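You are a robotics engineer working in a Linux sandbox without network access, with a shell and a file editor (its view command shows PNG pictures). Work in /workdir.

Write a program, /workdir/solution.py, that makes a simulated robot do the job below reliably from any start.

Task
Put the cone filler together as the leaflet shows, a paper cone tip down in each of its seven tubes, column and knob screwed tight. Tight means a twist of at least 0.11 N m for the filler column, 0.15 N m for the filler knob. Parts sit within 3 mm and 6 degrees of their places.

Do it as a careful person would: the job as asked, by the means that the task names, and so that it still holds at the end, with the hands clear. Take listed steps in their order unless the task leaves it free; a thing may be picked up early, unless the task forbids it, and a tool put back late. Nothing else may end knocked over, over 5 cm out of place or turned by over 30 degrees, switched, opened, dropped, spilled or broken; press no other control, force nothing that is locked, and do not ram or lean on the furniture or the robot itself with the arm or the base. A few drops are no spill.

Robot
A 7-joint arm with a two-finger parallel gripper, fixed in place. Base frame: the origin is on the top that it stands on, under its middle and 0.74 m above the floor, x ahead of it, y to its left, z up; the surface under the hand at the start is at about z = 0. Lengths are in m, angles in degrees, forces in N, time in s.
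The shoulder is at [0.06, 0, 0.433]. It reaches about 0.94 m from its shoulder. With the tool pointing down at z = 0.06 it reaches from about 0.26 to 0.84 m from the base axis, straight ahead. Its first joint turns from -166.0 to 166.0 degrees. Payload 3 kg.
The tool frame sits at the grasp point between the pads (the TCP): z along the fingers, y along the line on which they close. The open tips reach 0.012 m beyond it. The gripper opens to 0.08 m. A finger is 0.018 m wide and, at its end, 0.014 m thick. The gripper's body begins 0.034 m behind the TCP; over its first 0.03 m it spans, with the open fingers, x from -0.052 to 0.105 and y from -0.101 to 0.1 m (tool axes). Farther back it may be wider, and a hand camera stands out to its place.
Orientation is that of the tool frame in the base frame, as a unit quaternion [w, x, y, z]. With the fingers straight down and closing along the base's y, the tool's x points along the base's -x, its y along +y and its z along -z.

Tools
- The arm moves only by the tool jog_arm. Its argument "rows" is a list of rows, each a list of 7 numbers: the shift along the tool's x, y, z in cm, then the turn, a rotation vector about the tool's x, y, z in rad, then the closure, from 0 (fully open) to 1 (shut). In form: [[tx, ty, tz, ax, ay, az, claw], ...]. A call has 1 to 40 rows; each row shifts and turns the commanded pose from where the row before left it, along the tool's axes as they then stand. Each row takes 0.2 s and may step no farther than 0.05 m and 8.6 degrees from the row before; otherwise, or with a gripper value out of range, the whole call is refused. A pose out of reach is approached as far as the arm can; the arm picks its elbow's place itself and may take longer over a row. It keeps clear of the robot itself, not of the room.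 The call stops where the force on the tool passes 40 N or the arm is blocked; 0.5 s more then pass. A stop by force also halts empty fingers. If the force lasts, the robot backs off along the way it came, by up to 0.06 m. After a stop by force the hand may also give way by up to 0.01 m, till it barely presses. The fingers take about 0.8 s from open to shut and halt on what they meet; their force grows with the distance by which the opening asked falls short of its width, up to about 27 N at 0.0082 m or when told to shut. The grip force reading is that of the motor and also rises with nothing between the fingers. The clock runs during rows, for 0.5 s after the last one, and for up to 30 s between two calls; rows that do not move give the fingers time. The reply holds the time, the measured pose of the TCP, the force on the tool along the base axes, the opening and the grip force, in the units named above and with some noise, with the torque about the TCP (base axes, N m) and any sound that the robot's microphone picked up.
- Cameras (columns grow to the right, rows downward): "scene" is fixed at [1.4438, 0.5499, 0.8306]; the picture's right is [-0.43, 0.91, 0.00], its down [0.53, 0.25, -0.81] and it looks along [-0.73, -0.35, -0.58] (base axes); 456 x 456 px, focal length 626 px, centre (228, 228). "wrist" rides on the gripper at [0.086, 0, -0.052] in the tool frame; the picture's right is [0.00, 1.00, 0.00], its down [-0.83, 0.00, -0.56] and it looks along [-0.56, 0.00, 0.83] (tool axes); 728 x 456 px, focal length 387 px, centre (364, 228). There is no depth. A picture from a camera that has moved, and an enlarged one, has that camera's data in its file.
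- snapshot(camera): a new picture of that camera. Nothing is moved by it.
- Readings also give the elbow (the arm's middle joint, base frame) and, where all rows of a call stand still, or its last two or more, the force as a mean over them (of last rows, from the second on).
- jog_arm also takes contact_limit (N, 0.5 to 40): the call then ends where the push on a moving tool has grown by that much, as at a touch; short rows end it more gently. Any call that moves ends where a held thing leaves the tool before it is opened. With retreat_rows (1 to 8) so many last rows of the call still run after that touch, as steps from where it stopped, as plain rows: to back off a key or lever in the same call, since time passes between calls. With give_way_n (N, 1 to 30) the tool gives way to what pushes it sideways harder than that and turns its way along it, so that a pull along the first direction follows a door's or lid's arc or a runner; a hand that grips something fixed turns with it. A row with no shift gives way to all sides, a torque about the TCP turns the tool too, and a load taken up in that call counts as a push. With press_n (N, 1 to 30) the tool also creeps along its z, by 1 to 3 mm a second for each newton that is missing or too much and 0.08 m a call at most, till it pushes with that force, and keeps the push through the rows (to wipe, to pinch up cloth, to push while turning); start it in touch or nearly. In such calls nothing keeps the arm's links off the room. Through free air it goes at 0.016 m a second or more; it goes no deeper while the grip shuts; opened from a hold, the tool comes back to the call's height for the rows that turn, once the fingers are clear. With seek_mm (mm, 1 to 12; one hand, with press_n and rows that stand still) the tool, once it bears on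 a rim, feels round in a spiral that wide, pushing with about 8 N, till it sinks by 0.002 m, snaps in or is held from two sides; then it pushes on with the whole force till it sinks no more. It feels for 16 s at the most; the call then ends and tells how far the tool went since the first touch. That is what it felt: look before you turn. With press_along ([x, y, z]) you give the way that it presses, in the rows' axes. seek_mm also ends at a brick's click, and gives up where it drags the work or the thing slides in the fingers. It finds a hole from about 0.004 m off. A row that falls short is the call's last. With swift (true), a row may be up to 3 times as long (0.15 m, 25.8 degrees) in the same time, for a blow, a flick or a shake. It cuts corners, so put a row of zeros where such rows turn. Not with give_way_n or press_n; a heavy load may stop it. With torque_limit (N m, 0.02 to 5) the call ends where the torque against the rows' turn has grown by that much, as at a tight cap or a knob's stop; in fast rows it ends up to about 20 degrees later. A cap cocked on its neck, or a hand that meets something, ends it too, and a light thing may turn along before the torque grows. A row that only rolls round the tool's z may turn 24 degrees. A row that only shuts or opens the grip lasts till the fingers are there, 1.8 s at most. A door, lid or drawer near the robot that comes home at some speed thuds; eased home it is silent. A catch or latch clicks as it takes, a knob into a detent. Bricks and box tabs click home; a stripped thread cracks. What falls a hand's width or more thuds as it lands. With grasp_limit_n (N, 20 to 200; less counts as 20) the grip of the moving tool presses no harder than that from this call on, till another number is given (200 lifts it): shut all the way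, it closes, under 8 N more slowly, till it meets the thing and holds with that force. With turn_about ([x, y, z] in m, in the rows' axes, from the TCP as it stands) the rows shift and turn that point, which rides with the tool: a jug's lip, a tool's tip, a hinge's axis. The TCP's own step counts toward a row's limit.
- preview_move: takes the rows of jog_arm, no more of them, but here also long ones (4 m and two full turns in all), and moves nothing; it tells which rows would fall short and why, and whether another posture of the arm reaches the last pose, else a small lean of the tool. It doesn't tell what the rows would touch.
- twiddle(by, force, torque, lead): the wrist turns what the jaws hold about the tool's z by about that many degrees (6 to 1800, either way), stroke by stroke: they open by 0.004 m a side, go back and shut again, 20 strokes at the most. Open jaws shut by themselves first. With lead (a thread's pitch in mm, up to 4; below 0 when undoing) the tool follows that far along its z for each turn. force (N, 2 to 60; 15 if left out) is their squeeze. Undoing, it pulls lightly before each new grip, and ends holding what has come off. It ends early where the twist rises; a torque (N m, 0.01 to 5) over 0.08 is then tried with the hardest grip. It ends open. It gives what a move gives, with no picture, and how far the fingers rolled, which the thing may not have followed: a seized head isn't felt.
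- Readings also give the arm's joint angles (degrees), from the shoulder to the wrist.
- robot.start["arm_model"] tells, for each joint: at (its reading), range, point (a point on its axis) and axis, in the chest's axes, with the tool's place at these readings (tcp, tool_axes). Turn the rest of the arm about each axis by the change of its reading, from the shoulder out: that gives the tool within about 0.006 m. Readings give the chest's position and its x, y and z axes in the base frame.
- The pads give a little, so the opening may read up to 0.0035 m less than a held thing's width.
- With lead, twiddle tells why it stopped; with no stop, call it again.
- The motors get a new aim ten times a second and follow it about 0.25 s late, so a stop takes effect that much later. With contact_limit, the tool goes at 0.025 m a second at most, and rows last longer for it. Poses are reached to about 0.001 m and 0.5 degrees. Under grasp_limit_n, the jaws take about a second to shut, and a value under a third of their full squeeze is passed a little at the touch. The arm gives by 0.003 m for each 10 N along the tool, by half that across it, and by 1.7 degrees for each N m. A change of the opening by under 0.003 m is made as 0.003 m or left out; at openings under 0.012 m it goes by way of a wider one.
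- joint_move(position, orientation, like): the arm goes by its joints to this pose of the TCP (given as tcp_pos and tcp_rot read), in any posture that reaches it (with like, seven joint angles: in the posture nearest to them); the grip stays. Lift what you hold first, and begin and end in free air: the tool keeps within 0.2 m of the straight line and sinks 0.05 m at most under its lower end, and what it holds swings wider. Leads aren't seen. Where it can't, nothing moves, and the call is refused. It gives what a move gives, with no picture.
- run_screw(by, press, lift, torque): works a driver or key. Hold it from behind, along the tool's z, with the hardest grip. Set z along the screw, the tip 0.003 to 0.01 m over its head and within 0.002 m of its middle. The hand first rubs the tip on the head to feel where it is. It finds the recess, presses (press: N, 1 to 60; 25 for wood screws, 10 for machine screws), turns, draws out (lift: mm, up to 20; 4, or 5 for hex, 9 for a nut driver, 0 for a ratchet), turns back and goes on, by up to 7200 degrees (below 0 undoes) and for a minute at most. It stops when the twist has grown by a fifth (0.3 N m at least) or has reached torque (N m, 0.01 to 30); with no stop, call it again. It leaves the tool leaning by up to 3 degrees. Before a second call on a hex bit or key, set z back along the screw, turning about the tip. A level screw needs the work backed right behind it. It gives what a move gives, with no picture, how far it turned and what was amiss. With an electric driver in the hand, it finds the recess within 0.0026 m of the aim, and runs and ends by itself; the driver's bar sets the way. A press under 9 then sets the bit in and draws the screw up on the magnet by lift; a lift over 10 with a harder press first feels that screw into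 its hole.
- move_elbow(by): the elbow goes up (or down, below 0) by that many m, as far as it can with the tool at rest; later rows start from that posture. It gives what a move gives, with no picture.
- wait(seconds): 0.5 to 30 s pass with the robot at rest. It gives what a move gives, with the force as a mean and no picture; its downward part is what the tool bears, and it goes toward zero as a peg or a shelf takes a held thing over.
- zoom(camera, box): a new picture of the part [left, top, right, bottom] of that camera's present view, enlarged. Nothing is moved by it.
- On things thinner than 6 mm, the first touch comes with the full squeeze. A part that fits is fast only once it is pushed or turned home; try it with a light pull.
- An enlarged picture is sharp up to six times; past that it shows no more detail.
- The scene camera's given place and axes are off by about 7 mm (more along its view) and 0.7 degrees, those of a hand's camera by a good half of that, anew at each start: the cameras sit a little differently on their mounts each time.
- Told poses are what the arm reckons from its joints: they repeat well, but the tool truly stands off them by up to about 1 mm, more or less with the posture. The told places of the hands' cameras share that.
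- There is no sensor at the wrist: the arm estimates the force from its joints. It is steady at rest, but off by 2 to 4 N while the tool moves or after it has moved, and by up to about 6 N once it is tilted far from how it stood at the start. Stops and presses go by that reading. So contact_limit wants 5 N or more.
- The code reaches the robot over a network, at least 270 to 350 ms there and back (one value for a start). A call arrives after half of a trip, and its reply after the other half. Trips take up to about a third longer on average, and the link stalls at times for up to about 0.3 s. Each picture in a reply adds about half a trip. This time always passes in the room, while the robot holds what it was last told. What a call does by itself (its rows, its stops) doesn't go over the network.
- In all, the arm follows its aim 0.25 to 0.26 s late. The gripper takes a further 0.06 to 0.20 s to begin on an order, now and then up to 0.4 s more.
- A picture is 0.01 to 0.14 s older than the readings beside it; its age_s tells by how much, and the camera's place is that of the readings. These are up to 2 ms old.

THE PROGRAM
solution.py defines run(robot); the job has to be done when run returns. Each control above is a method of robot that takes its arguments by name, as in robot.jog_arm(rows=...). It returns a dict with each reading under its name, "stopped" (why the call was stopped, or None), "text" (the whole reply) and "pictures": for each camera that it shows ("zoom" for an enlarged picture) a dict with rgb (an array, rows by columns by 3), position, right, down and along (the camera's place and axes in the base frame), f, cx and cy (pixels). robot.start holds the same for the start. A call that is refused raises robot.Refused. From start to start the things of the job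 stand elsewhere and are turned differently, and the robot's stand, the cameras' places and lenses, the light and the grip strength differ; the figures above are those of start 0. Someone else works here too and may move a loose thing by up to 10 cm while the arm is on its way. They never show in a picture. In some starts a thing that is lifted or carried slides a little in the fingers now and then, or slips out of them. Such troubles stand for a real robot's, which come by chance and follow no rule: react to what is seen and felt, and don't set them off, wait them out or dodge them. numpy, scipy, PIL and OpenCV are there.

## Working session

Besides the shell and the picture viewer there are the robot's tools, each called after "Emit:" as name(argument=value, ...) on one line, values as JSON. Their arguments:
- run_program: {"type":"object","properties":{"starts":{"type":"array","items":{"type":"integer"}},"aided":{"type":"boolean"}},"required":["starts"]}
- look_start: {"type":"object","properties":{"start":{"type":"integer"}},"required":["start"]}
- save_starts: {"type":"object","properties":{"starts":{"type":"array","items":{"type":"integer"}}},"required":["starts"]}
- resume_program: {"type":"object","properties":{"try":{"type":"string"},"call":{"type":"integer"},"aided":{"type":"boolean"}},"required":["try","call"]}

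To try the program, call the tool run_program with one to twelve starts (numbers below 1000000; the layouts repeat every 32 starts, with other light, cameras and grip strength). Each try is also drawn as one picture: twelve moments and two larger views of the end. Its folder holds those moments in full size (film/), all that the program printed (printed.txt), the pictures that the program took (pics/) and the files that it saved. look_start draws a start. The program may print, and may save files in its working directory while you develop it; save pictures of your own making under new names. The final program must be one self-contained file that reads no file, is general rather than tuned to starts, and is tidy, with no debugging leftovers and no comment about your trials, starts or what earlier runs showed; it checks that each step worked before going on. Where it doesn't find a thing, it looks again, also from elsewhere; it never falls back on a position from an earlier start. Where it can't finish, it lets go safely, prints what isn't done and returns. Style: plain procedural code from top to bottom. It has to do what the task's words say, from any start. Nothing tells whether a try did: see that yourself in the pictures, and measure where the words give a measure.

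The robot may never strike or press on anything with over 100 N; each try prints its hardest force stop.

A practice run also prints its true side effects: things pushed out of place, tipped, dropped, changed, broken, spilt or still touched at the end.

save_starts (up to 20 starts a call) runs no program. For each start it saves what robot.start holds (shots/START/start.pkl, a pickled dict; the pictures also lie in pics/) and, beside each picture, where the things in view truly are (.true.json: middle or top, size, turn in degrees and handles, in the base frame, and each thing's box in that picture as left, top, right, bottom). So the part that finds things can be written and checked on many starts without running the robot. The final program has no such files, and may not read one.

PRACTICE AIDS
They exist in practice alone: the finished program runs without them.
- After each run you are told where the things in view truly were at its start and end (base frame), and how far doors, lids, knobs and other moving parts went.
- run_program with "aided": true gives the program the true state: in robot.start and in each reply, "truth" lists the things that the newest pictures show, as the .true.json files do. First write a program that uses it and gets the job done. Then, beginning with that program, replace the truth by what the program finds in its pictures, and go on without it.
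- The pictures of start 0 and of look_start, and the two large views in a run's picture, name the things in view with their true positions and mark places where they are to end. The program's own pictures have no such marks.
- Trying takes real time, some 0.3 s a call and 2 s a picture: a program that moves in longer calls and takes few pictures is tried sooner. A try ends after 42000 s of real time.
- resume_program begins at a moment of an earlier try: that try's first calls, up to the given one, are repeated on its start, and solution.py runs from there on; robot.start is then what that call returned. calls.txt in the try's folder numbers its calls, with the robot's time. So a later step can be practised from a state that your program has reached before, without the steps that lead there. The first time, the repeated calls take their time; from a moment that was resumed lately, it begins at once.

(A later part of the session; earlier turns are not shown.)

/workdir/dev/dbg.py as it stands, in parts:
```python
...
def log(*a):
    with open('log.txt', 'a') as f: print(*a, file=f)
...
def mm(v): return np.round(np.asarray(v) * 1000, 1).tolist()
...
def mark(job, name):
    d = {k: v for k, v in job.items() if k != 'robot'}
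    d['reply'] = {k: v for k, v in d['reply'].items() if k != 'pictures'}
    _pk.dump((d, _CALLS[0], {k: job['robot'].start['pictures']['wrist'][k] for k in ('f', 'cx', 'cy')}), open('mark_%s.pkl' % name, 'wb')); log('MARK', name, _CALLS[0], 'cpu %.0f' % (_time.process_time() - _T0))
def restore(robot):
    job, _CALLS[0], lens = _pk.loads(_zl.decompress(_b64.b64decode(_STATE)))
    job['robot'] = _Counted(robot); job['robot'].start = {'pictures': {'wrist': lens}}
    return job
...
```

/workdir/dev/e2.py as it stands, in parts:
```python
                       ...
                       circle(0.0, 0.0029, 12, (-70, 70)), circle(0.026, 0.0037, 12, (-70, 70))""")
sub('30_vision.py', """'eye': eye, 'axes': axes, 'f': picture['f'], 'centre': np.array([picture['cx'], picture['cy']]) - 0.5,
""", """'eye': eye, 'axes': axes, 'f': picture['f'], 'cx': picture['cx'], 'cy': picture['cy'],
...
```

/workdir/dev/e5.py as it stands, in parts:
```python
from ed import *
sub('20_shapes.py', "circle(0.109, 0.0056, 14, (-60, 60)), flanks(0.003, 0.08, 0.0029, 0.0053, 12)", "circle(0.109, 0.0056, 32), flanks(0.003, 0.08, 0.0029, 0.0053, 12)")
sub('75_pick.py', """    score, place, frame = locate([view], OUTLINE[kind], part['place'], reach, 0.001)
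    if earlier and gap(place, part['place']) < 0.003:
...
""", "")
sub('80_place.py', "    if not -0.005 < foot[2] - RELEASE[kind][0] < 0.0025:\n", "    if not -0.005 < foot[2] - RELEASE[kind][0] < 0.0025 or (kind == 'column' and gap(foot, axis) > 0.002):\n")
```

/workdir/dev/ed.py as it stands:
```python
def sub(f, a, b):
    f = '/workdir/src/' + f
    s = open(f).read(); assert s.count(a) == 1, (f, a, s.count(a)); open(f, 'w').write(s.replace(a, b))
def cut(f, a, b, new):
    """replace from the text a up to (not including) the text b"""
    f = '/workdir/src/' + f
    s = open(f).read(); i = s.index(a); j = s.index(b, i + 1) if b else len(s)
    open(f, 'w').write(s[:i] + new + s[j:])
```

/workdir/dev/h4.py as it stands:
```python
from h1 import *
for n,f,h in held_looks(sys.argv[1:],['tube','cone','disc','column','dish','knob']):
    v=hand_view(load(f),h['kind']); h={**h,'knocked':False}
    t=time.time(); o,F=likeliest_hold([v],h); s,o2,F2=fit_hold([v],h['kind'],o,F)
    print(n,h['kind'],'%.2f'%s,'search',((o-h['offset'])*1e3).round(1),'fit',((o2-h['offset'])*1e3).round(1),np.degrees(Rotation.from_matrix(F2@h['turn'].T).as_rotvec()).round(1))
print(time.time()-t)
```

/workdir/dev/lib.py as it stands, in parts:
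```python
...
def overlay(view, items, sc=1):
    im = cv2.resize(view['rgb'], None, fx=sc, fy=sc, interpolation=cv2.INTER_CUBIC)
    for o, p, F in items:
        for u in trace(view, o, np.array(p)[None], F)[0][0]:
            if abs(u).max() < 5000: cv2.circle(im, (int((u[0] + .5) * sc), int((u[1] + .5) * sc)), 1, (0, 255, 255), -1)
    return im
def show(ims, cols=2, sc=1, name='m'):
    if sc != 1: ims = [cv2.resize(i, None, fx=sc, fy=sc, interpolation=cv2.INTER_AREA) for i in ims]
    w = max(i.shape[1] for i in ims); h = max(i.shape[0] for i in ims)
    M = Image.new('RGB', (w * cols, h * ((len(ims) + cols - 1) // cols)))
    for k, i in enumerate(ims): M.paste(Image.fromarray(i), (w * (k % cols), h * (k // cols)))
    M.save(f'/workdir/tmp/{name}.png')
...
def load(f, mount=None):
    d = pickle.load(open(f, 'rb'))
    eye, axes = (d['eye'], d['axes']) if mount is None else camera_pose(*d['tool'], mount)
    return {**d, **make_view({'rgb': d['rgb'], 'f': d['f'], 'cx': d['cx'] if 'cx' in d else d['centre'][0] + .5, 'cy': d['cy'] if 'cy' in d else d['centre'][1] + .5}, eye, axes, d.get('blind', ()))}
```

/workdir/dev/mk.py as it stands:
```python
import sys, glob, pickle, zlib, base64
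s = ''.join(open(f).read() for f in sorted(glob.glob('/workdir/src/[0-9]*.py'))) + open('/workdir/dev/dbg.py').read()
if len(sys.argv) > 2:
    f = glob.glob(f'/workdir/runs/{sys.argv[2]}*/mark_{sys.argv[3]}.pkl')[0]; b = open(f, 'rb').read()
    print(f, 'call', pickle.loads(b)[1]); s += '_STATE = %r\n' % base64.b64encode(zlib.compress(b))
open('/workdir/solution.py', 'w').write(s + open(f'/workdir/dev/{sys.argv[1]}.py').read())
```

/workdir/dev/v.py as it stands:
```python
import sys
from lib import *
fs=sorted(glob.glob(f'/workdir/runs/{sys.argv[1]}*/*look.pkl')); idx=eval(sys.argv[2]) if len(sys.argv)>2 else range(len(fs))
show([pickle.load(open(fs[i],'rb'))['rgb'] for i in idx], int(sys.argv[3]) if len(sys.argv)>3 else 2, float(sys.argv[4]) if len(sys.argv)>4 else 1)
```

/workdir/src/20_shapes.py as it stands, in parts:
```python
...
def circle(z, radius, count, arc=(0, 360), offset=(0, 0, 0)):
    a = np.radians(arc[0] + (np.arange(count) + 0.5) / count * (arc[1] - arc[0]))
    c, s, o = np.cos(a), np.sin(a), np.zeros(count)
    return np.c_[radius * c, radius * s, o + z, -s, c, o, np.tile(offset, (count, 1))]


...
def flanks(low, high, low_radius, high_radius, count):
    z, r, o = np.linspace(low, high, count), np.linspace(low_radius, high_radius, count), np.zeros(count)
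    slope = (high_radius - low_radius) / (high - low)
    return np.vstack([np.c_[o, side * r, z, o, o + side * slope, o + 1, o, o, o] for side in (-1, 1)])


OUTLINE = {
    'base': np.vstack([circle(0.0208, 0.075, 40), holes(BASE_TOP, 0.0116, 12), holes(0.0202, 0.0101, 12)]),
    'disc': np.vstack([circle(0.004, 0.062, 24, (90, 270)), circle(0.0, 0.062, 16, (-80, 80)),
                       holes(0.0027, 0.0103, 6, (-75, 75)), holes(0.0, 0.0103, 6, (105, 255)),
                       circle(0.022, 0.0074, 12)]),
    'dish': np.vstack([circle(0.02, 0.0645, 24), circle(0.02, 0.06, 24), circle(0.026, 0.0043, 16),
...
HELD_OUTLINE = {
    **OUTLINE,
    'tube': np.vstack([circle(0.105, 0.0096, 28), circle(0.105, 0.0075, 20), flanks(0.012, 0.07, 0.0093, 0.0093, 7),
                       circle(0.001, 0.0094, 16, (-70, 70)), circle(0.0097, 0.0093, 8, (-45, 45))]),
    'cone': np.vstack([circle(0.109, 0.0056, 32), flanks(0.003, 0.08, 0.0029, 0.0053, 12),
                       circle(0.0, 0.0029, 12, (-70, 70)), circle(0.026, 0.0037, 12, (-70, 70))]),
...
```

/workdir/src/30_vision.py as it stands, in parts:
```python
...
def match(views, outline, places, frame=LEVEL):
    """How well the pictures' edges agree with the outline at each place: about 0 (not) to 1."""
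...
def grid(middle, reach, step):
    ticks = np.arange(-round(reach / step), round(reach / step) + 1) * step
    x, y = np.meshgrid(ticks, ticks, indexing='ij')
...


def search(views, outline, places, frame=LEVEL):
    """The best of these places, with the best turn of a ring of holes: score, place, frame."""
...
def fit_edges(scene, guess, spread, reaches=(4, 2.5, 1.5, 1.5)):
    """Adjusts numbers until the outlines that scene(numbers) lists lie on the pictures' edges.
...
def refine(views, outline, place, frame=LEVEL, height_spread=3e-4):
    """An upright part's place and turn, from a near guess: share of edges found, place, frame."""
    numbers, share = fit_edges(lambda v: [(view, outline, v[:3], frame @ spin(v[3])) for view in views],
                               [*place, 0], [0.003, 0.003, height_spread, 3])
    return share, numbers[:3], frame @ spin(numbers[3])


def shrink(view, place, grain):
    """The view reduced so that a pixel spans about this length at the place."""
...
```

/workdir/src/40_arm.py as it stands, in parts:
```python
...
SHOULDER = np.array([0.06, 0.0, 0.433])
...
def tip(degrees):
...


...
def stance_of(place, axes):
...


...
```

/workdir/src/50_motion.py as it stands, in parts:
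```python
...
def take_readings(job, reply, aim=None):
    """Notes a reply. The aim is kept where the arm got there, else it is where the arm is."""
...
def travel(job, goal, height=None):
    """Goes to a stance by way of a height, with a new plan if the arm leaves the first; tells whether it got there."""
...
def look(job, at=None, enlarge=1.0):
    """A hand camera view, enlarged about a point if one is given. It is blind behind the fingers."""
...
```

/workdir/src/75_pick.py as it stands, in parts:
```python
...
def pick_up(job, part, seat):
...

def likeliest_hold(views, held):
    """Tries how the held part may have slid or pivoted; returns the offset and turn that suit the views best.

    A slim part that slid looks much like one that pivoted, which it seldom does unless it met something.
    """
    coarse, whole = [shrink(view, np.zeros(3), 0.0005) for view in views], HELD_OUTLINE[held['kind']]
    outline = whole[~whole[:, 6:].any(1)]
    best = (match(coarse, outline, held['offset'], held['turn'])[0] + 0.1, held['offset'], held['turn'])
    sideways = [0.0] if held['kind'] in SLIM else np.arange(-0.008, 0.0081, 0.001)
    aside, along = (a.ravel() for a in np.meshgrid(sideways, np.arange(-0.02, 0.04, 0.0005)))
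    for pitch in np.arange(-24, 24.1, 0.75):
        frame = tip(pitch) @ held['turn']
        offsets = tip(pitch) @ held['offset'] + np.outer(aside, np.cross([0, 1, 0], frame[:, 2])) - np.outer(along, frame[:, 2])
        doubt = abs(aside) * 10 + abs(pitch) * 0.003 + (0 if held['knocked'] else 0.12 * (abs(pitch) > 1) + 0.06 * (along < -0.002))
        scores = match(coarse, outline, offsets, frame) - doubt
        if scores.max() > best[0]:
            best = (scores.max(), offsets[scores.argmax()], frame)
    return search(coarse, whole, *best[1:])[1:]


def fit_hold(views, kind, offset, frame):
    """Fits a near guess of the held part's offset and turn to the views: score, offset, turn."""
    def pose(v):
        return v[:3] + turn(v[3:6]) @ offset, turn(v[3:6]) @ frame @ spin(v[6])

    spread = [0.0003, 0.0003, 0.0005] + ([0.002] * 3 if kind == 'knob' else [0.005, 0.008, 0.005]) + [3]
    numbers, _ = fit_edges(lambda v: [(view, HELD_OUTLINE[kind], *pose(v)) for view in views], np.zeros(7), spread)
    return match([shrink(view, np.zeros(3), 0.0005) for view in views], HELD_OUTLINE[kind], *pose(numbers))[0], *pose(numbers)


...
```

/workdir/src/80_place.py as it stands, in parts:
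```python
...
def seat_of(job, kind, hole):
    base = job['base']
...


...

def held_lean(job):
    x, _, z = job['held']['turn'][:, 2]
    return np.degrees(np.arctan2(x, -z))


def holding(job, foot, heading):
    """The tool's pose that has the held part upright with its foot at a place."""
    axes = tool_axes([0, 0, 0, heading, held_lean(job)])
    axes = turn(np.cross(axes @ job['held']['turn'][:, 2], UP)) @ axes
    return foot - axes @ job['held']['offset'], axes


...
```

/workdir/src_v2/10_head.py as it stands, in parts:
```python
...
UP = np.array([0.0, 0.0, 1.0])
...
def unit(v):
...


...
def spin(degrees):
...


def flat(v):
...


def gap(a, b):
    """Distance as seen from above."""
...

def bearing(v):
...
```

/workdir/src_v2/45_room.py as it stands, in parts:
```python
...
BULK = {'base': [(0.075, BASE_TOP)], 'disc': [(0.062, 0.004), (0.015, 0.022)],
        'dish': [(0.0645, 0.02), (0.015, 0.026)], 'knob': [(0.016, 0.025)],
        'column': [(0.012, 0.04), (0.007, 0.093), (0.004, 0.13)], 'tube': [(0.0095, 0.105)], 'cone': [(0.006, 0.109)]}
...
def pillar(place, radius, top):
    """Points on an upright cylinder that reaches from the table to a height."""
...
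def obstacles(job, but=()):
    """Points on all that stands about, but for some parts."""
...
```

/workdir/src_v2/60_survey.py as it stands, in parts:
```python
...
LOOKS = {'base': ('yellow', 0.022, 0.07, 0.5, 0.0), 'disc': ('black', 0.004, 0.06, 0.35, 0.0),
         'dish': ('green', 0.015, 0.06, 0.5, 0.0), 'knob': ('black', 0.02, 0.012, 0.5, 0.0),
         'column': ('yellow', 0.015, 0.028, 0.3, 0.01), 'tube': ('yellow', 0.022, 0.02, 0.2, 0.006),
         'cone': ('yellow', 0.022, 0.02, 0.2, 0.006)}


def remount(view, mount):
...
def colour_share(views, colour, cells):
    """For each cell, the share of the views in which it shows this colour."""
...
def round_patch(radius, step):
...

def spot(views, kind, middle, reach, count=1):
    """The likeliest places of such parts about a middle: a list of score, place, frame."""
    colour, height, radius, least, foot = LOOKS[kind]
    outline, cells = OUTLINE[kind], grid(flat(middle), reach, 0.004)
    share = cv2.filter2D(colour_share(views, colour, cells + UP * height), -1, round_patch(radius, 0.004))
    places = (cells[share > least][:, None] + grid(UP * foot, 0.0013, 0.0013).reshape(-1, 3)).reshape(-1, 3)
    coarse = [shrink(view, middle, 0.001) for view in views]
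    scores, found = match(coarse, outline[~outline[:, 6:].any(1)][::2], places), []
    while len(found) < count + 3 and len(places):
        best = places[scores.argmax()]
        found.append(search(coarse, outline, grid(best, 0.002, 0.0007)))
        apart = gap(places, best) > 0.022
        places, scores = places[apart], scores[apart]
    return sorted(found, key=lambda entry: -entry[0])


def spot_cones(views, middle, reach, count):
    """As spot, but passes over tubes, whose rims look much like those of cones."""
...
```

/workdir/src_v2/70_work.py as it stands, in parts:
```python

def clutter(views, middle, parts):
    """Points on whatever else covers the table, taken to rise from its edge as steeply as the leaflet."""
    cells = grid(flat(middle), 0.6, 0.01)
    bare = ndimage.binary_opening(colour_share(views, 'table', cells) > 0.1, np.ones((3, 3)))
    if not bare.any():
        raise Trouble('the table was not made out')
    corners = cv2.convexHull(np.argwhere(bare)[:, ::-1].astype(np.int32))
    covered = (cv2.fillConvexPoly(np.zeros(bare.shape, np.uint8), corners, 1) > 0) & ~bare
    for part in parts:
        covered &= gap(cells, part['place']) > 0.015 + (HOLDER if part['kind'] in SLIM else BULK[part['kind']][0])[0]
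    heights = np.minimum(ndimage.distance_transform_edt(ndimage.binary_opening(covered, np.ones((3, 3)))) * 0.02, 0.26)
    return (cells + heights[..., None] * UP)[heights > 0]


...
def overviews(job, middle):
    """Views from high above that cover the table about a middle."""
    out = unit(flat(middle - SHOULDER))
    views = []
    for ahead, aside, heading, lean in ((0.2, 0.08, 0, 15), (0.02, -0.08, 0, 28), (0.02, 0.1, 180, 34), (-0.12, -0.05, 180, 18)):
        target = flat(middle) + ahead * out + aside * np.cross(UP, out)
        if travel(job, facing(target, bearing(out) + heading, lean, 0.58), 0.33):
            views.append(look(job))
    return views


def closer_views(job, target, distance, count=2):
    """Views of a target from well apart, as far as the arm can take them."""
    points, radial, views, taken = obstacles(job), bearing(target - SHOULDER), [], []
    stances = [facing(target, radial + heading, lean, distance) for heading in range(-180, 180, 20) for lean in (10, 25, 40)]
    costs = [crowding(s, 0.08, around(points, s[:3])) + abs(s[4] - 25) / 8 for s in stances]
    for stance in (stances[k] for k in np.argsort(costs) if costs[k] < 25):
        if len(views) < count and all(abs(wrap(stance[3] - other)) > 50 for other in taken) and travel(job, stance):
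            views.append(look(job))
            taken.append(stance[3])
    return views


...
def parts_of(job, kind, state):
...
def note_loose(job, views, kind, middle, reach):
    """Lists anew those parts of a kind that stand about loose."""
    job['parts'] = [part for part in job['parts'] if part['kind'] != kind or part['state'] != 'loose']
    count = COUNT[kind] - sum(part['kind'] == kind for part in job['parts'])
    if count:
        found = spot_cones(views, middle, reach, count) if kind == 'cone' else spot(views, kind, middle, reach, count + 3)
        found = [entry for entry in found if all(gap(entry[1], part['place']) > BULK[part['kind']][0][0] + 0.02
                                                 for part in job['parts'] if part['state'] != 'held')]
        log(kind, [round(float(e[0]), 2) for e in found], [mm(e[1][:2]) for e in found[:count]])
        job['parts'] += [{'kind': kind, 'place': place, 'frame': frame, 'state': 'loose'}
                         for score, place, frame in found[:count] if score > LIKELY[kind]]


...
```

View /workdir/tmp/m.png

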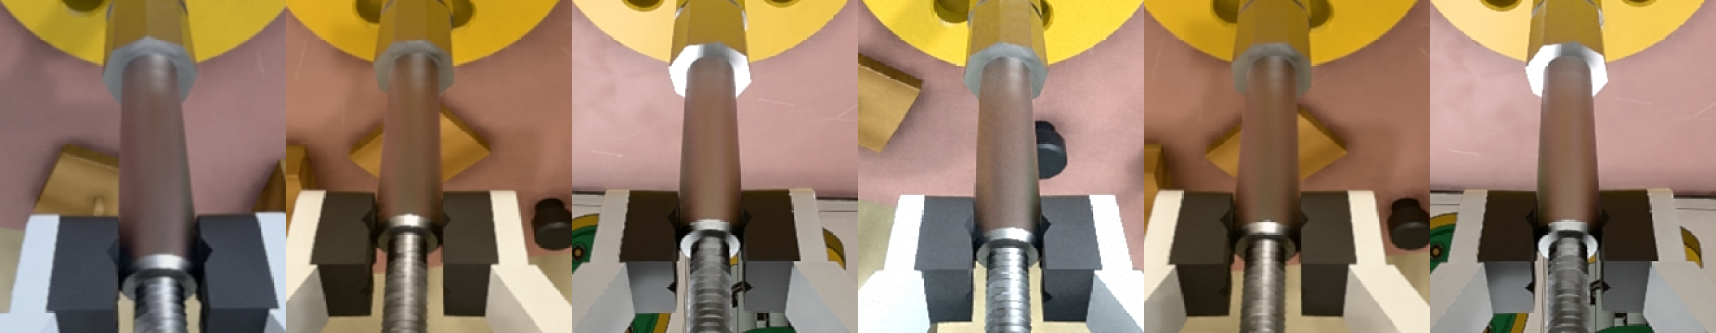

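```bash
cd /workdir; cp -r src src_v3; cd dev; cat > e6.py <<'E'
from ed import *
sub('20_shapes.py', """    **OUTLINE,
""", """    **OUTLINE,
    'column': np.vstack([OUTLINE['column'], flanks(0.004, 0.036, 0.0119, 0.0119, 5),
                         circle(0.0, 0.0118, 10, (-70, 70)), circle(0.0115, 0.0118, 8, (-60, 60))]),
""")
sub('30_vision.py', '''    """An upright part's place and turn, from a near guess: share of edges found, place, frame."""
    numbers, share = fit_edges(lambda v: [(view, outline, v[:3], frame @ spin(v[3])) for view in views],
                               [*place, 0], [0.003, 0.003, height_spread, 3])
    return share, numbers[:3], frame @ spin(numbers[3])
''', '''    """A part's place and its turn about the upright, from a near guess: share of edges found, place, frame."""
    numbers, share = fit_edges(lambda v: [(view, outline, v[:3], spin(v[3]) @ frame) for view in views],
                               [*place, 0], [0.003, 0.003, height_spread, 3])
    return share, numbers[:3], spin(numbers[3]) @ frame
''')
cut('75_pick.py', 'def likeliest_hold', 'def fit_hold', '''def lean_in_hand(frame):
    """The hand's lean at which a part with this frame in the hand is upright."""
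    return np.degrees(np.arctan2(frame[0, 2], -frame[2, 2]))


def likeliest_hold(views, held):
    """Tries how the held part may have slid or pivoted; returns the offset and turn that suit the views best.

    A part that slid looks much like one that pivoted, which it seldom does unless it met something.
    """
    coarse, whole = [shrink(view, np.zeros(3), 0.0005) for view in views], HELD_OUTLINE[held['kind']]
    outline = whole[~whole[:, 6:].any(1)]
    best = (match(coarse, outline, held['offset'], held['turn'])[0] + 0.1, held['offset'], held['turn'])
    hangs = held['kind'] in ('tube', 'cone') and not held['knocked']
    sideways = [0.0] if hangs else np.arange(-0.008, 0.0081, 0.001)
    aside, along = (a.ravel() for a in np.meshgrid(sideways, np.arange(-0.02, 0.04, 0.0005)))
    for pitch in [0.0] if hangs else np.arange(-24, 24.1, 0.75):
        frame = tip(pitch) @ held['turn']
        offsets = tip(pitch) @ held['offset'] + np.outer(aside, np.cross([0, 1, 0], frame[:, 2])) - np.outer(along, frame[:, 2])
        doubt = abs(aside) * 10 + abs(pitch) * 0.003 + (0 if held['knocked'] else 0.12 * (abs(pitch) > 1) + 0.06 * (along < -0.002))
        scores = match(coarse, outline, offsets, frame) - doubt
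        if scores.max() > best[0] and lean_in_hand(frame) < 52:
            best = (scores.max(), offsets[scores.argmax()], frame)
    return search(coarse, whole, *best[1:])[1:]


''')
cut('80_place.py', 'def held_lean', 'def holding', '')
s=open('/workdir/src/80_place.py').read().replace('held_lean(job)', "lean_in_hand(job['held']['turn'])"); open('/workdir/src/80_place.py','w').write(s)
sub('70_work.py', '''def closer_views(job, target, distance, count=2):
''', '''def closer_views(job, target, distance, enlarge=1.0, count=2):
''')
sub('70_work.py', '''            views.append(look(job))
            taken.append''', '''            views.append(look(job, target, enlarge))
            taken.append''')
E
python3 e6.py; python3 h4.py 034_start2 | grep -v "search \[ *-\?0\. *-\?0\. *-\?0\. *\]" ; python3 h4.py 034_start0 | head -4
cat > x17.py <<'E'
def drop(job, kind, xy, hole):
    seat = seat_of(job, kind, hole)
    pick_up(job, parts_of(job, kind, 'loose')[0], seat)
    goal = stance_of(*holding(job, np.array([*xy, 0.185]), bearing(np.array([*xy, 0]))))
    travel(job, goal)
    part, job['held'] = job['held'], None
    job['parts'] = [p for p in job['parts'] if p is not part]
    d = job['axes'].T @ unit(flat(job['base']['place'] - job['place'])) * 1.0
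    job['claw'] = 0.6
    take_readings(job, job['robot'].jog_arm(rows=[[*d, 0, 0, 0, 1]] * 2 + [[*d, 0, 0, 0, 0.6]] * 3))
def run(robot):
    job = restore(robot)
    pts = obstacles(job); cells = grid(job['base']['place'], 0.3, 0.02).reshape(-1, 3)
    cells = cells[(gap(cells, SHOULDER) > 0.33) & (gap(cells, SHOULDER) < 0.68)]
    rng = np.random.default_rng(1)
    for kind in ('tube', 'cone', 'tube', 'cone', 'tube', 'cone'):
        room = np.array([gap(pts, c).min() for c in cells]) - 0.3 * gap(cells, job['base']['place'])
        c = cells[room.argmax()]; pts = np.vstack([pts, pillar(c, 0.04, 0.02)]); log('DROP', kind, mm(c))
        drop(job, kind, c[:2], 0)
    mark(job, 'dropped')
    views = overviews(job, job['base']['place'])
    mark(job, 'seen')
E
cd ..; python3 dev/mk.py x17 034_start4 disc
```

```text
start2:097 cone 0.72 search [-1.3 -0.   3.3] fit [ 0.1 -0.4  3.4] [0.3 0.8 0.1]
start2:098 cone 0.88 search [-1.3 -0.   3.3] fit [-0.  -0.5  3.3] [0.3 0.6 0.1]
1.0839061737060547
start0:018 column 0.58 search [ 1.6 -0.  26.5] fit [ 1.  -0.3 26.3] [0.4 0.3 0. ]
start0:019 column 0.64 search [ 1.6 -0.  26.5] fit [ 0.9 -0.3 26.3] [0.4 0.2 0. ]
start0:020 column 0.63 search [ 1.6 -0.  26.5] fit [ 0.8 -0.4 26.5] [0.4 0.2 0. ]
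start0:021 column 0.59 search [ 1.6 -0.  26.5] fit [ 0.7 -0.4 26.4] [0.4 0.2 0. ]
/workdir/runs/034_start4/mark_disc.pkl call 99
```

Emit:
resume_program(try="034_start4", call=99, aided=true)

```text
start 4: the program ran to its end; ended at 404 s after 79 calls; force stops 0; side effects: filler tube on the floor; filler tube on the floor; filler tube on the floor; picture: runs/035_start4/film.png
truly, at the start (base frame, m): filler base middle [0.275, 0.399, 0.017], turned 137.0 degrees; guide disc middle [0.487, 0.457, 0.011], turned 31.0 degrees; cone tube middle [0.434, 0.642, 0.059], turned -145.0 degrees; paper cone middle [0.089, 0.34, 0.061], turned -155.0 degrees; cone tube middle [0.4, 0.618, 0.059], turned -145.0 degrees; paper cone middle [0.051, 0.322, 0.061], turned -155.0 degrees; cone tube middle [0.365, 0.594, 0.059], turned -145.0 degrees; paper cone middle [0.013, 0.304, 0.061], turned -155.0 degrees; cone tube middle [0.331, 0.57, 0.059], turned -145.0 degrees; cone tube middle [0.445, 0.589, 0.059], turned -145.0 degrees; paper cone middle [0.092, 0.286, 0.061], turned -155.0 degrees; cone tube middle [0.411, 0.565, 0.059], turned -145.0 degrees; paper cone middle [0.054, 0.268, 0.061], turned -155.0 degrees; cone tube middle [0.376, 0.541, 0.059], turned -145.0 degrees; paper cone middle [0.016, 0.25, 0.061], turned -155.0 degrees; filling dish middle [0.21, 0.194, 0.013], turned -56.0 degrees
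truly, at the end (base frame, m): filler base middle [0.275, 0.399, 0.017], turned 137.0 degrees; guide disc middle [0.275, 0.399, 0.073], turned 35.0 degrees; cone tube middle [0.434, 0.642, 0.059], turned -145.0 degrees; paper cone middle [0.119, 0.503, 0.055], turned -160.0 degrees; cone tube middle [0.4, 0.618, 0.059], turned -145.0 degrees; paper cone middle [0.339, 0.289, 0.055], turned -174.0 degrees; cone tube middle [0.008, 0.629, -0.687], turned -128.0 degrees; paper cone middle [0.013, 0.304, 0.061], turned -155.0 degrees; cone tube middle [0.33, 0.57, 0.059], turned -145.0 degrees; paper cone middle [-0.025, 0.286, 0.061], turned -155.0 degrees; cone tube middle [0.445, 0.589, 0.059], turned -145.0 degrees; paper cone middle [0.423, 0.415, 0.055], turned -160.0 degrees; paper cone middle [0.054, 0.268, 0.061], turned -155.0 degrees; cone tube middle [0.083, 0.403, -0.731], turned -112.0 degrees; paper cone middle [0.016, 0.25, 0.061], turned -155.0 degrees; filling dish middle [0.21, 0.194, 0.013], turned -56.0 degrees
```

View /workdir/runs/035_start4/film.png

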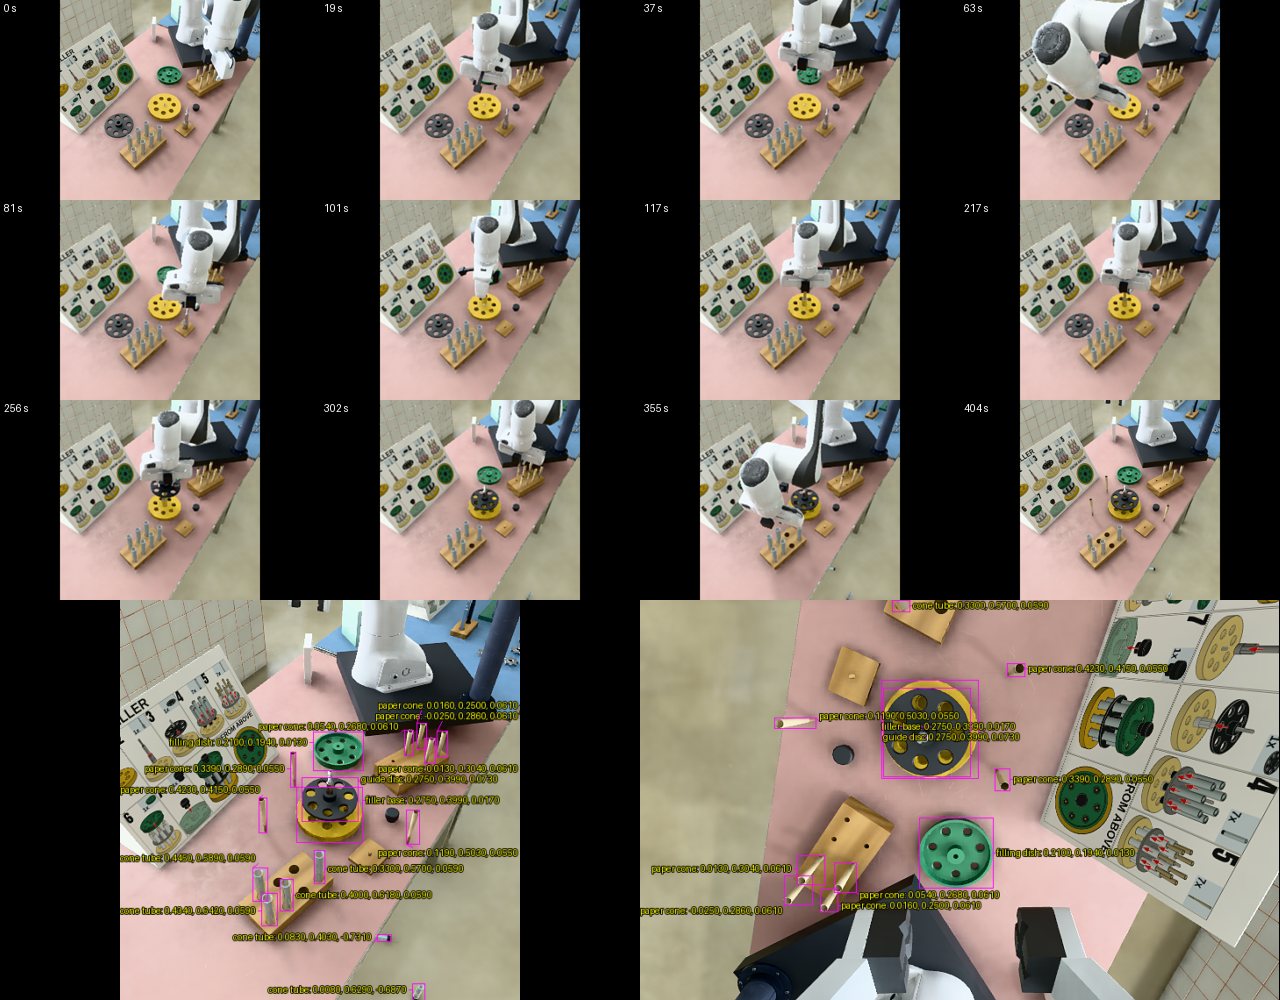

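```bash
cd /workdir; grep -E "DROP|TEXT|rror" runs/035_start4/log.txt | cut -c1-200; grep -A1 -B3 "TEXT" runs/035_start4/log.txt | head -20 | cut -c1-200
```

```text
DROP tube [-24.8, 659.7, 0.3]
  TEXT jog_arm joints allow a turn about the tool's z of: [120.0, -230.0] | heard: thud, thud
DROP cone [455.2, 419.7, 0.3]
  TEXT jog_arm joints allow a turn about the tool's z of: [110.0, -250.0] | heard: thud
DROP tube [-24.8, 479.7, 0.3]
  TEXT jog_arm joints allow a turn about the tool's z of: [110.0, -210.0] | heard: thud, thud
DROP cone [355.2, 259.7, 0.3]
  TEXT jog_arm joints allow a turn about the tool's z of: [110.0, -220.0] | heard: thud
DROP tube [135.2, 659.7, 0.3]
  TEXT jog_arm joints allow a turn about the tool's z of: [140.0, -240.0] | heard: thud, thud
DROP cone [95.2, 519.7, 0.3]
  TEXT jog_arm joints allow a turn about the tool's z of: [120.0, -210.0] | heard: thud
way 8.3 0.285 13.2
  #109 join t279 [365.6, 594.6, 285.5, 74.9, 20.9] q [63, 44, 2, 73, -5, 84, -9] F [1.1, 0.9, -0.9] M [-0.08, 0.18, -0.16] w 0.0189 34.9  
  #110 join t282 [-22.5, 659.5, 284.4, -267.9, 21.0] q [92, 43, 7, 74, -3, 84, 6] F [-0.2, -0.2, 0.5] M [-0.06, -0.03, -0.01] w 0.0189 35.0  
  TEXT jog_arm joints allow a turn about the tool's z of: [120.0, -230.0] | heard: thud, thud
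  #111 jog_ t284 [12.9, 626.4, 284.7, -267.9, 21.0] q [89, 36, 7, 86, -3, 79, 4] F [0.2, 0.0, 1.7] M [0.01, -0.06, 0.02] w 0.0318 0.0 NOT 
--
  #120 join t302 [91.5, 286.9, 162.8, 47.9, 14.0] q [95, 2, -12, 167, 22, 24, 15] F [0.7, 0.2, 0.2] M [-0.21, 0.08, -0.23] w 0.0111 18.5  
  #121 join t303 [128.2, 299.6, 276.9, 47.4, 14.2] q [65, -20, 11, 163, 13, 50, 18] F [-1.0, -0.1, 0.3] M [-0.04, -0.03, -0.23] w 0.0111 18.0  
  #122 join t306 [455.7, 419.5, 276.5, 42.9, 14.1] q [38, 23, 10, 108, -3, 63, 6] F [-0.7, 0.4, 1.8] M [-0.24, -0.08, 0.09] w 0.0111 18.2  
  TEXT jog_arm joints allow a turn about the tool's z of: [110.0, -250.0] | heard: thud
  #123 jog_ t308 [405.0, 414.8, 277.1, 42.6, 13.9] q [39, 18, 11, 118, -2, 59, 9] F [-0.8, 0.5, 0.5] M [0.14, -0.09, -0.06] w 0.0322 0.1 NOT 
--
way 7.3 0.286 12.4
  #132 join t322 [340.3, 536.0, 286.6, 18.9, 14.1] q [56, 25, 5, 105, 8, 61, 37] F [0.9, -0.5, 0.4] M [0.03, 0.11, -0.24] w 0.0178 34.8  
  #133 join t325 [-24.2, 479.5, 285.7, -267.0, 14.5] q [92, 9, 8, 128, 0, 58, 6] F [0.3, 0.2, 1.0] M [-0.11, 0.07, -0.19] w 0.0178 35.4  
  TEXT jog_arm joints allow a turn about the tool's z of: [110.0, -210.0] | heard: thud, thud
  #134 jog_ t328 [23.4, 466.8, 285.5, -267.0, 14.6] q [88, 6, 6, 132, -1, 56, 2] F [0.5, -1.0, 0.8] M [0.02, 0.08, -0.06] w 0.0314 0.0 NOT 
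--
  #143 join t343 [50.7, 322.8, 192.4, 55.8, 7.1] q [66, -3, 26, 166, 14, 23, 23] F [0.1, -1.2, -0.2] M [0.11, 0.04, -0.15] w 0.0115 21.0  
  #144 join t345 [89.1, 314.9, 276.4, 53.5, 6.9] q [71, -22, 14, 166, 13, 42, 20] F [0.0, -0.2, 0.4] M [0.07, 0.02, -0.13] w 0.0115 21.0  
```

```bash
cd /workdir/dev; cat > x17.py <<'E'
def drop(job, kind, xy, v):
    seat = seat_of(job, kind, 0)
    pick_up(job, parts_of(job, kind, 'loose')[0], seat)
    v = np.array([*v, 0.0])
    goal = stance_of(*holding(job, np.array([*xy, 0.185]) - v * 0.05, bearing(np.array([*xy, 0]))))
    travel(job, goal)
    part, job['held'] = job['held'], None
    job['parts'] = [p for p in job['parts'] if p is not part]
    d = job['axes'].T @ v
    job['claw'] = 0.6
    take_readings(job, job['robot'].jog_arm(rows=[[*d, 0, 0, 0, 1]] * 2 + [[*d, 0, 0, 0, 0.6]] * 3))
def run(robot):
    job = restore(robot)
    for kind, xy, v in (('tube', (0.44, 0.42), (2, 2)), ('cone', (0.36, 0.27), (-2, -2)), ('tube', (0.22, 0.56), (-2, -2)), ('cone', (0.15, 0.3), (2, -1)), ('tube', (0.52, 0.53), (3, 3)), ('cone', (0.4, 0.33), (3, 3))):
        log('DROP', kind, xy)
        drop(job, kind, xy, v)
    mark(job, 'dropped')
    views = overviews(job, job['base']['place'])
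    mark(job, 'seen')
E
cd ..; python3 dev/mk.py x17 034_start4 disc
```

```text
/workdir/runs/034_start4/mark_disc.pkl call 99
```

Emit:
resume_program(try="034_start4", call=99, aided=true)

```text
start 4: the program ran to its end; ended at 406 s after 81 calls; force stops 0; side effects: none; picture: runs/036_start4/film.png
truly, at the start (base frame, m): filler base middle [0.275, 0.399, 0.017], turned 137.0 degrees; guide disc middle [0.487, 0.457, 0.011], turned 31.0 degrees; cone tube middle [0.434, 0.642, 0.059], turned -145.0 degrees; paper cone middle [0.089, 0.34, 0.061], turned -155.0 degrees; cone tube middle [0.4, 0.618, 0.059], turned -145.0 degrees; paper cone middle [0.051, 0.322, 0.061], turned -155.0 degrees; cone tube middle [0.365, 0.594, 0.059], turned -145.0 degrees; paper cone middle [0.013, 0.304, 0.061], turned -155.0 degrees; cone tube middle [0.331, 0.57, 0.059], turned -145.0 degrees; cone tube middle [0.445, 0.589, 0.059], turned -145.0 degrees; paper cone middle [0.092, 0.286, 0.061], turned -155.0 degrees; cone tube middle [0.411, 0.565, 0.059], turned -145.0 degrees; paper cone middle [0.054, 0.268, 0.061], turned -155.0 degrees; cone tube middle [0.376, 0.541, 0.059], turned -145.0 degrees; paper cone middle [0.016, 0.25, 0.061], turned -155.0 degrees; filling dish middle [0.21, 0.194, 0.013], turned -56.0 degrees
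truly, at the end (base frame, m): filler base middle [0.275, 0.399, 0.017], turned 137.0 degrees; guide disc middle [0.275, 0.399, 0.073], turned 35.0 degrees; cone tube middle [0.434, 0.642, 0.059], turned -145.0 degrees; paper cone middle [0.353, 0.304, 0.011], turned 148.0 degrees; cone tube middle [0.4, 0.618, 0.059], turned -145.0 degrees; paper cone middle [0.166, 0.352, 0.004], turned 82.0 degrees; cone tube middle [0.371, 0.466, 0.009], turned 44.0 degrees; paper cone middle [0.013, 0.304, 0.061], turned -155.0 degrees; cone tube middle [0.331, 0.57, 0.059], turned -145.0 degrees; paper cone middle [-0.025, 0.286, 0.061], turned -155.0 degrees; cone tube middle [0.445, 0.589, 0.059], turned -145.0 degrees; paper cone middle [0.349, 0.289, 0.004], turned -60.0 degrees; cone tube middle [0.509, 0.429, 0.009], turned 39.0 degrees; paper cone middle [0.054, 0.268, 0.061], turned -155.0 degrees; cone tube middle [0.259, 0.598, 0.053], turned -89.0 degrees; paper cone middle [0.016, 0.25, 0.061], turned -155.0 degrees
```

```bash
cd /workdir/dev; ls ../runs/036_start4/*look.pkl | wc -l; python3 v.py 036 "[-4,-3,-2,-1]" 2 1; python3 - <<'E'
import pickle,glob
fs=sorted(glob.glob('/workdir/runs/036_start4/*look.pkl'))
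d=pickle.load(open(fs[-2],'rb')); t=d['truth']; t=t['things'] if isinstance(t,dict) else t
for x in t:
    if 'tube' in x['name'] or 'paper' in x['name']:
        if x['centre'][2]<0.056: print({k:v for k,v in x.items() if k not in ('box',)})
E
```

```text
16
{'name': 'paper cone', 'centre': [0.353, 0.304, 0.011], 'size': [0.012, 0.012, 0.109], 'yaw': 148.0, 'tilt': 95, 'foot_top_z': [-0.003, 0.024]}
{'name': 'paper cone', 'centre': [0.166, 0.352, 0.004], 'size': [0.012, 0.012, 0.109], 'yaw': 82.0, 'tilt': 88, 'foot_top_z': [-0.006, 0.014]}
{'name': 'cone tube', 'centre': [0.371, 0.466, 0.009], 'size': [0.019, 0.019, 0.105], 'yaw': 44.0, 'tilt': 90, 'foot_top_z': [-0.004, 0.022]}
{'name': 'paper cone', 'centre': [0.349, 0.289, 0.004], 'size': [0.012, 0.012, 0.109], 'yaw': -60.0, 'tilt': 88, 'foot_top_z': [-0.005, 0.013]}
{'name': 'cone tube', 'centre': [0.509, 0.429, 0.009], 'size': [0.019, 0.019, 0.105], 'yaw': 39.0, 'tilt': 90, 'foot_top_z': [-0.004, 0.022]}
{'name': 'cone tube', 'centre': [0.259, 0.598, 0.053], 'size': [0.019, 0.019, 0.105], 'yaw': -89.0, 'tilt': 0, 'foot_top_z': [0.0, 0.105]}
```

View /workdir/tmp/m.png

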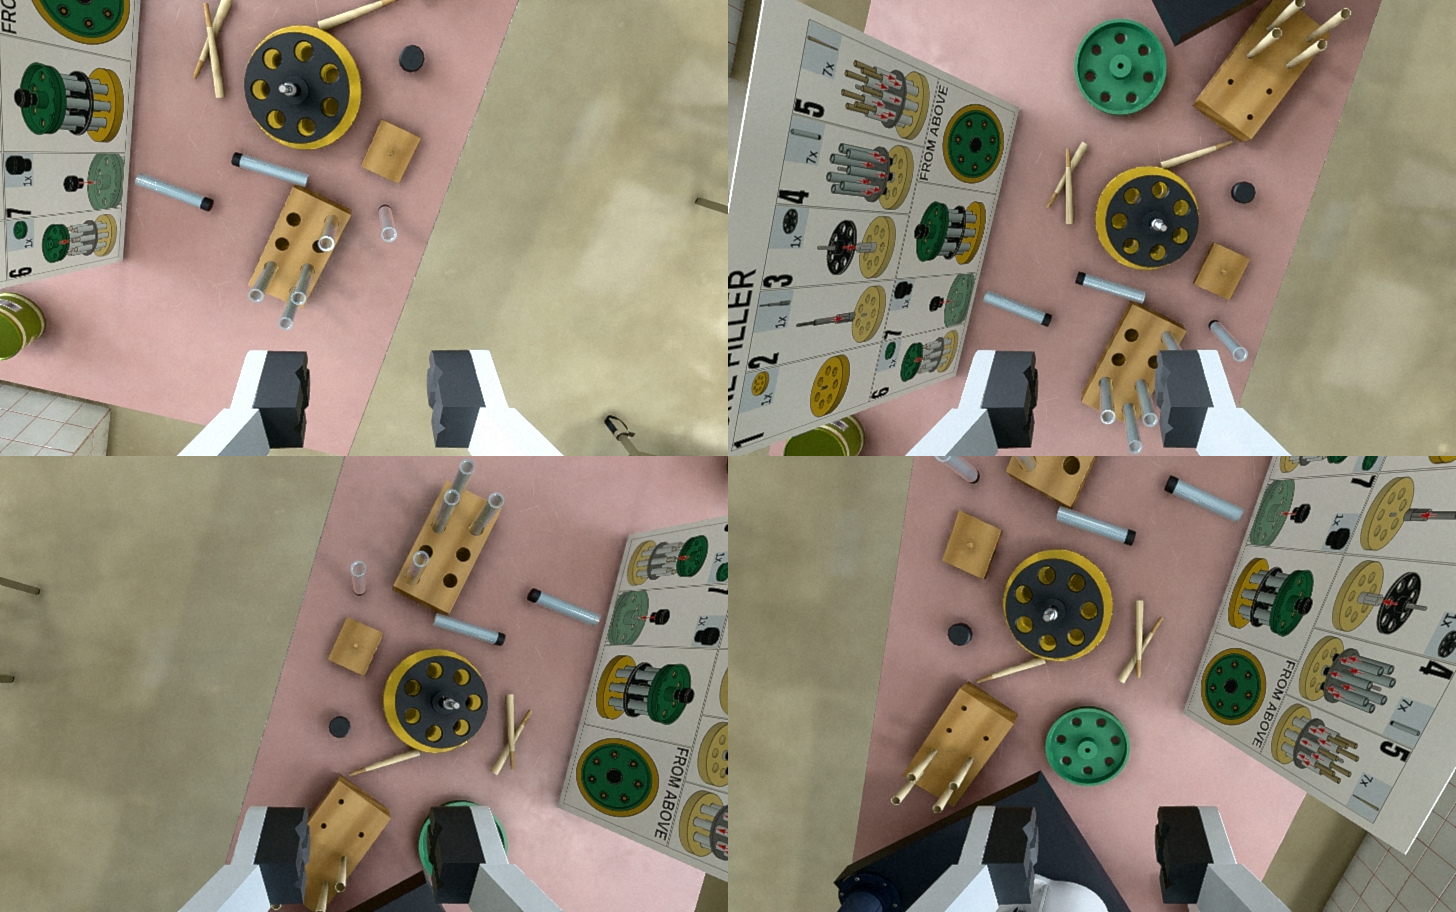

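```bash
cd /workdir/dev; cat > e7.py <<'E'
from ed import *
s=open('/workdir/src/20_shapes.py').read()
s+='''LYING_OUTLINE = {
    'column': np.vstack([flanks(0.004, 0.036, 0.0117, 0.0117, 6), flanks(0.045, 0.089, 0.007, 0.007, 8),
                         flanks(0.099, 0.126, 0.004, 0.004, 5), circle(0.0, 0.0117, 6, (-70, 70)),
                         circle(0.04, 0.0117, 6, (-70, 70)), circle(0.13, 0.0035, 4, (-70, 70))]),
    'tube': np.vstack([flanks(0.004, 0.101, 0.0094, 0.0094, 12), circle(0.0, 0.0094, 6, (-70, 70)),
                       circle(0.0097, 0.0094, 8, (-60, 60)), circle(0.105, 0.0094, 6, (-70, 70))]),
    'cone': np.vstack([flanks(0.003, 0.106, 0.0029, 0.0056, 14), circle(0.0, 0.0029, 4, (-60, 60)),
                       circle(0.026, 0.0036, 4, (-60, 60)), circle(0.109, 0.0056, 4, (-60, 60))]),
}
'''
open('/workdir/src/20_shapes.py','w').write(s)
sub('60_survey.py', '''         'cone': ('yellow', 0.022, 0.02, 0.2, 0.006)}
''', '''         'cone': ('yellow', 0.022, 0.02, 0.2, 0.006)}
ON_BARE_TABLE = ('table', 0.0, 0.02, 0.3, 0.0)
''')
cut('60_survey.py', 'def spot(', 'def clutter', '''def spot(views, kind, middle, reach, count=1, looks=None):
    """The likeliest places of such parts, upright, about a middle: a list of score, place, frame."""
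    colour, height, radius, least, foot = looks or LOOKS[kind]
    outline, cells = OUTLINE[kind], grid(flat(middle), reach, 0.004)
    share = cv2.filter2D(colour_share(views, colour, cells + UP * height), -1, round_patch(radius, 0.004))
    places = (cells[share > least][:, None] + grid(UP * foot, 0.0013, 0.0013).reshape(-1, 3)).reshape(-1, 3)
    coarse = [shrink(view, middle, 0.001) for view in views]
    scores, found = match(coarse, outline[~outline[:, 6:].any(1)][::2], places), []
    while len(found) < count + 3 and len(places):
        best = places[scores.argmax()]
        found.append(search(coarse, outline, np.array([grid(flat(best) + UP * z, 0.003, 0.0007) for z in {0, foot}])))
        apart = gap(places, best) > 0.022
        places, scores = places[apart], scores[apart]
    if kind == 'cone':
        found = [entry for entry in found if search(views, OUTLINE['tube'], grid(entry[1], 0.003, 0.001))[0] < entry[0] - 0.1]
    return sorted(found, key=lambda entry: -entry[0])


def middle_of(kind, place, frame):
    return place + frame[:, 2] * BULK[kind][-1][1] / 2


def locate_lying(views, kind, middle, heading, reach):
    """Finds a slim part that lies near a guess of its middle and of the way its top points: score, place, frame."""
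    def pose(v):
        frame = spin(v[3]) @ tip(90 - v[4])
        return v[:3] - middle_of(kind, 0, frame), frame

    outline, coarse = LYING_OUTLINE[kind], [shrink(view, middle, 0.001) for view in views]
    poses = [pose(np.array([*middle, heading + angle, 0])) for angle in np.arange(-10, 10.1, 1.25)]
    _, place, frame = max((search(coarse, outline, grid(place, reach, 0.001), frame) for place, frame in poses),
                          key=lambda entry: entry[0])
    numbers = [*middle_of(kind, place, frame), bearing(frame[:, 2]), 0]
    for stage in (coarse, views):
        numbers, _ = fit_edges(lambda v: [(view, outline, *pose(v)) for view in stage], numbers,
                               [0.003, 0.003, 0.0005 * (len(views) - 0.9), 2, len(views) - 0.9])
    return match(coarse, outline, *pose(numbers))[0], *pose(numbers)


def spot_lying(views, kind, middle, reach, count):
    """The likeliest places of such parts, lying on the table, where a streak covers it: a list of score, place, frame."""
    radius, length = BULK[kind][0][0], BULK[kind][-1][1]
    cells = grid(flat(middle) + UP * (radius - 0.0015 * (kind == 'cone')), reach, 0.003)
    bare, headings, streaks = colour_share(views, 'table', cells).astype(np.float32), np.arange(0, 180, 7.5), []
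    for heading in headings:
        along, across, _ = np.moveaxis(abs(grid(0, 0.066, 0.003) @ spin(heading)), -1, 0)
        on = (along < length / 2) & (across < radius * 0.7)
        beside = (along < length / 2 + 0.01) & (across < radius + 0.01) & ((along > length / 2) | (across > radius + 0.002))
        streaks.append(cv2.filter2D(bare, -1, beside / beside.sum() - 2 * on / on.sum()))
    merit, found = np.max(streaks, 0), []
    for _ in range(count + 4):
        k = np.unravel_index(merit.argmax(), merit.shape)
        heading = headings[np.argmax([streak[k] for streak in streaks])]
        found.append(max((locate_lying(views, kind, cells[k], heading + flip, 0.01) for flip in (0, 180)), key=lambda entry: entry[0]))
        merit[gap(cells, cells[k]) < 0.03] = -9
    return sorted(found, key=lambda entry: -entry[0])


''')
sub('70_work.py', "found = spot_cones(views, middle, reach, count) if kind == 'cone' else spot(views, kind, middle, reach, count + 3)", "found = spot(views, kind, middle, reach, count + (10 if kind == 'cone' else 3))")
E
python3 e7.py; cat > s1.py <<'E'
from lib import *
def show_found(views, mid):
  items=[]
  for kind in ('tube','cone','column'):
    t=time.time(); f=spot_lying(views,kind,mid,0.45,3)
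    print(kind,'lying',[(round(float(s),2),mm(middle_of(kind,p,F)),round(bearing(F[:,2])),round(np.degrees(np.arcsin(F[2,2])))) for s,p,F in f[:5]], round(time.time()-t))
    items+=[(LYING_OUTLINE[kind],p,F) for s,p,F in f if s>0.4]
    t=time.time(); f=spot(views,kind,mid,0.45,10,ON_BARE_TABLE)
    print(kind,'upright',[(round(float(s),2),mm(p)) for s,p,F in f[:5]], round(time.time()-t))
  return items
for run in ('036','035'):
  fs=sorted(glob.glob(f'/workdir/runs/{run}*/*look.pkl')); views=[load(f) for f in fs[-4:]]
  items=show_found(views,np.array([0.275,0.399,0]))
  if run=='036': show([overlay(views[1],items,2)[200:750,450:1150],overlay(views[3],items,2)[0:550,400:1100]])
E
python3 s1.py
```

```text
Traceback (most recent call last):
  File "/workdir/dev/e7.py", line 18, in <module>
    cut('60_survey.py', 'def spot(', 'def clutter', '''def spot(views, kind, middle, reach, count=1, looks=None):
    ~~~^^^^^^^^^^^^^^^^^^^^^^^^^^^^^^^^^^^^^^^^^^^^^^^^^^^^^^^^^^^^^^^^^^^^^^^^^^^^^^^^^^^^^^^^^^^^^^^^^^^^^^^^^^
  File "/workdir/dev/ed.py", line 7, in cut
    s = open(f).read(); i = s.index(a); j = s.index(b, i + 1) if b else len(s)
                                            ~~~~~~~^^^^^^^^^^
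ValueError: substring not found
Traceback (most recent call last):
  File "/workdir/dev/s1.py", line 13, in <module>
    items=show_found(views,np.array([0.275,0.399,0]))
  File "/workdir/dev/s1.py", line 5, in show_found
    t=time.time(); f=spot_lying(views,kind,mid,0.45,3)
                     ^^^^^^^^^^
NameError: name 'spot_lying' is not defined
```

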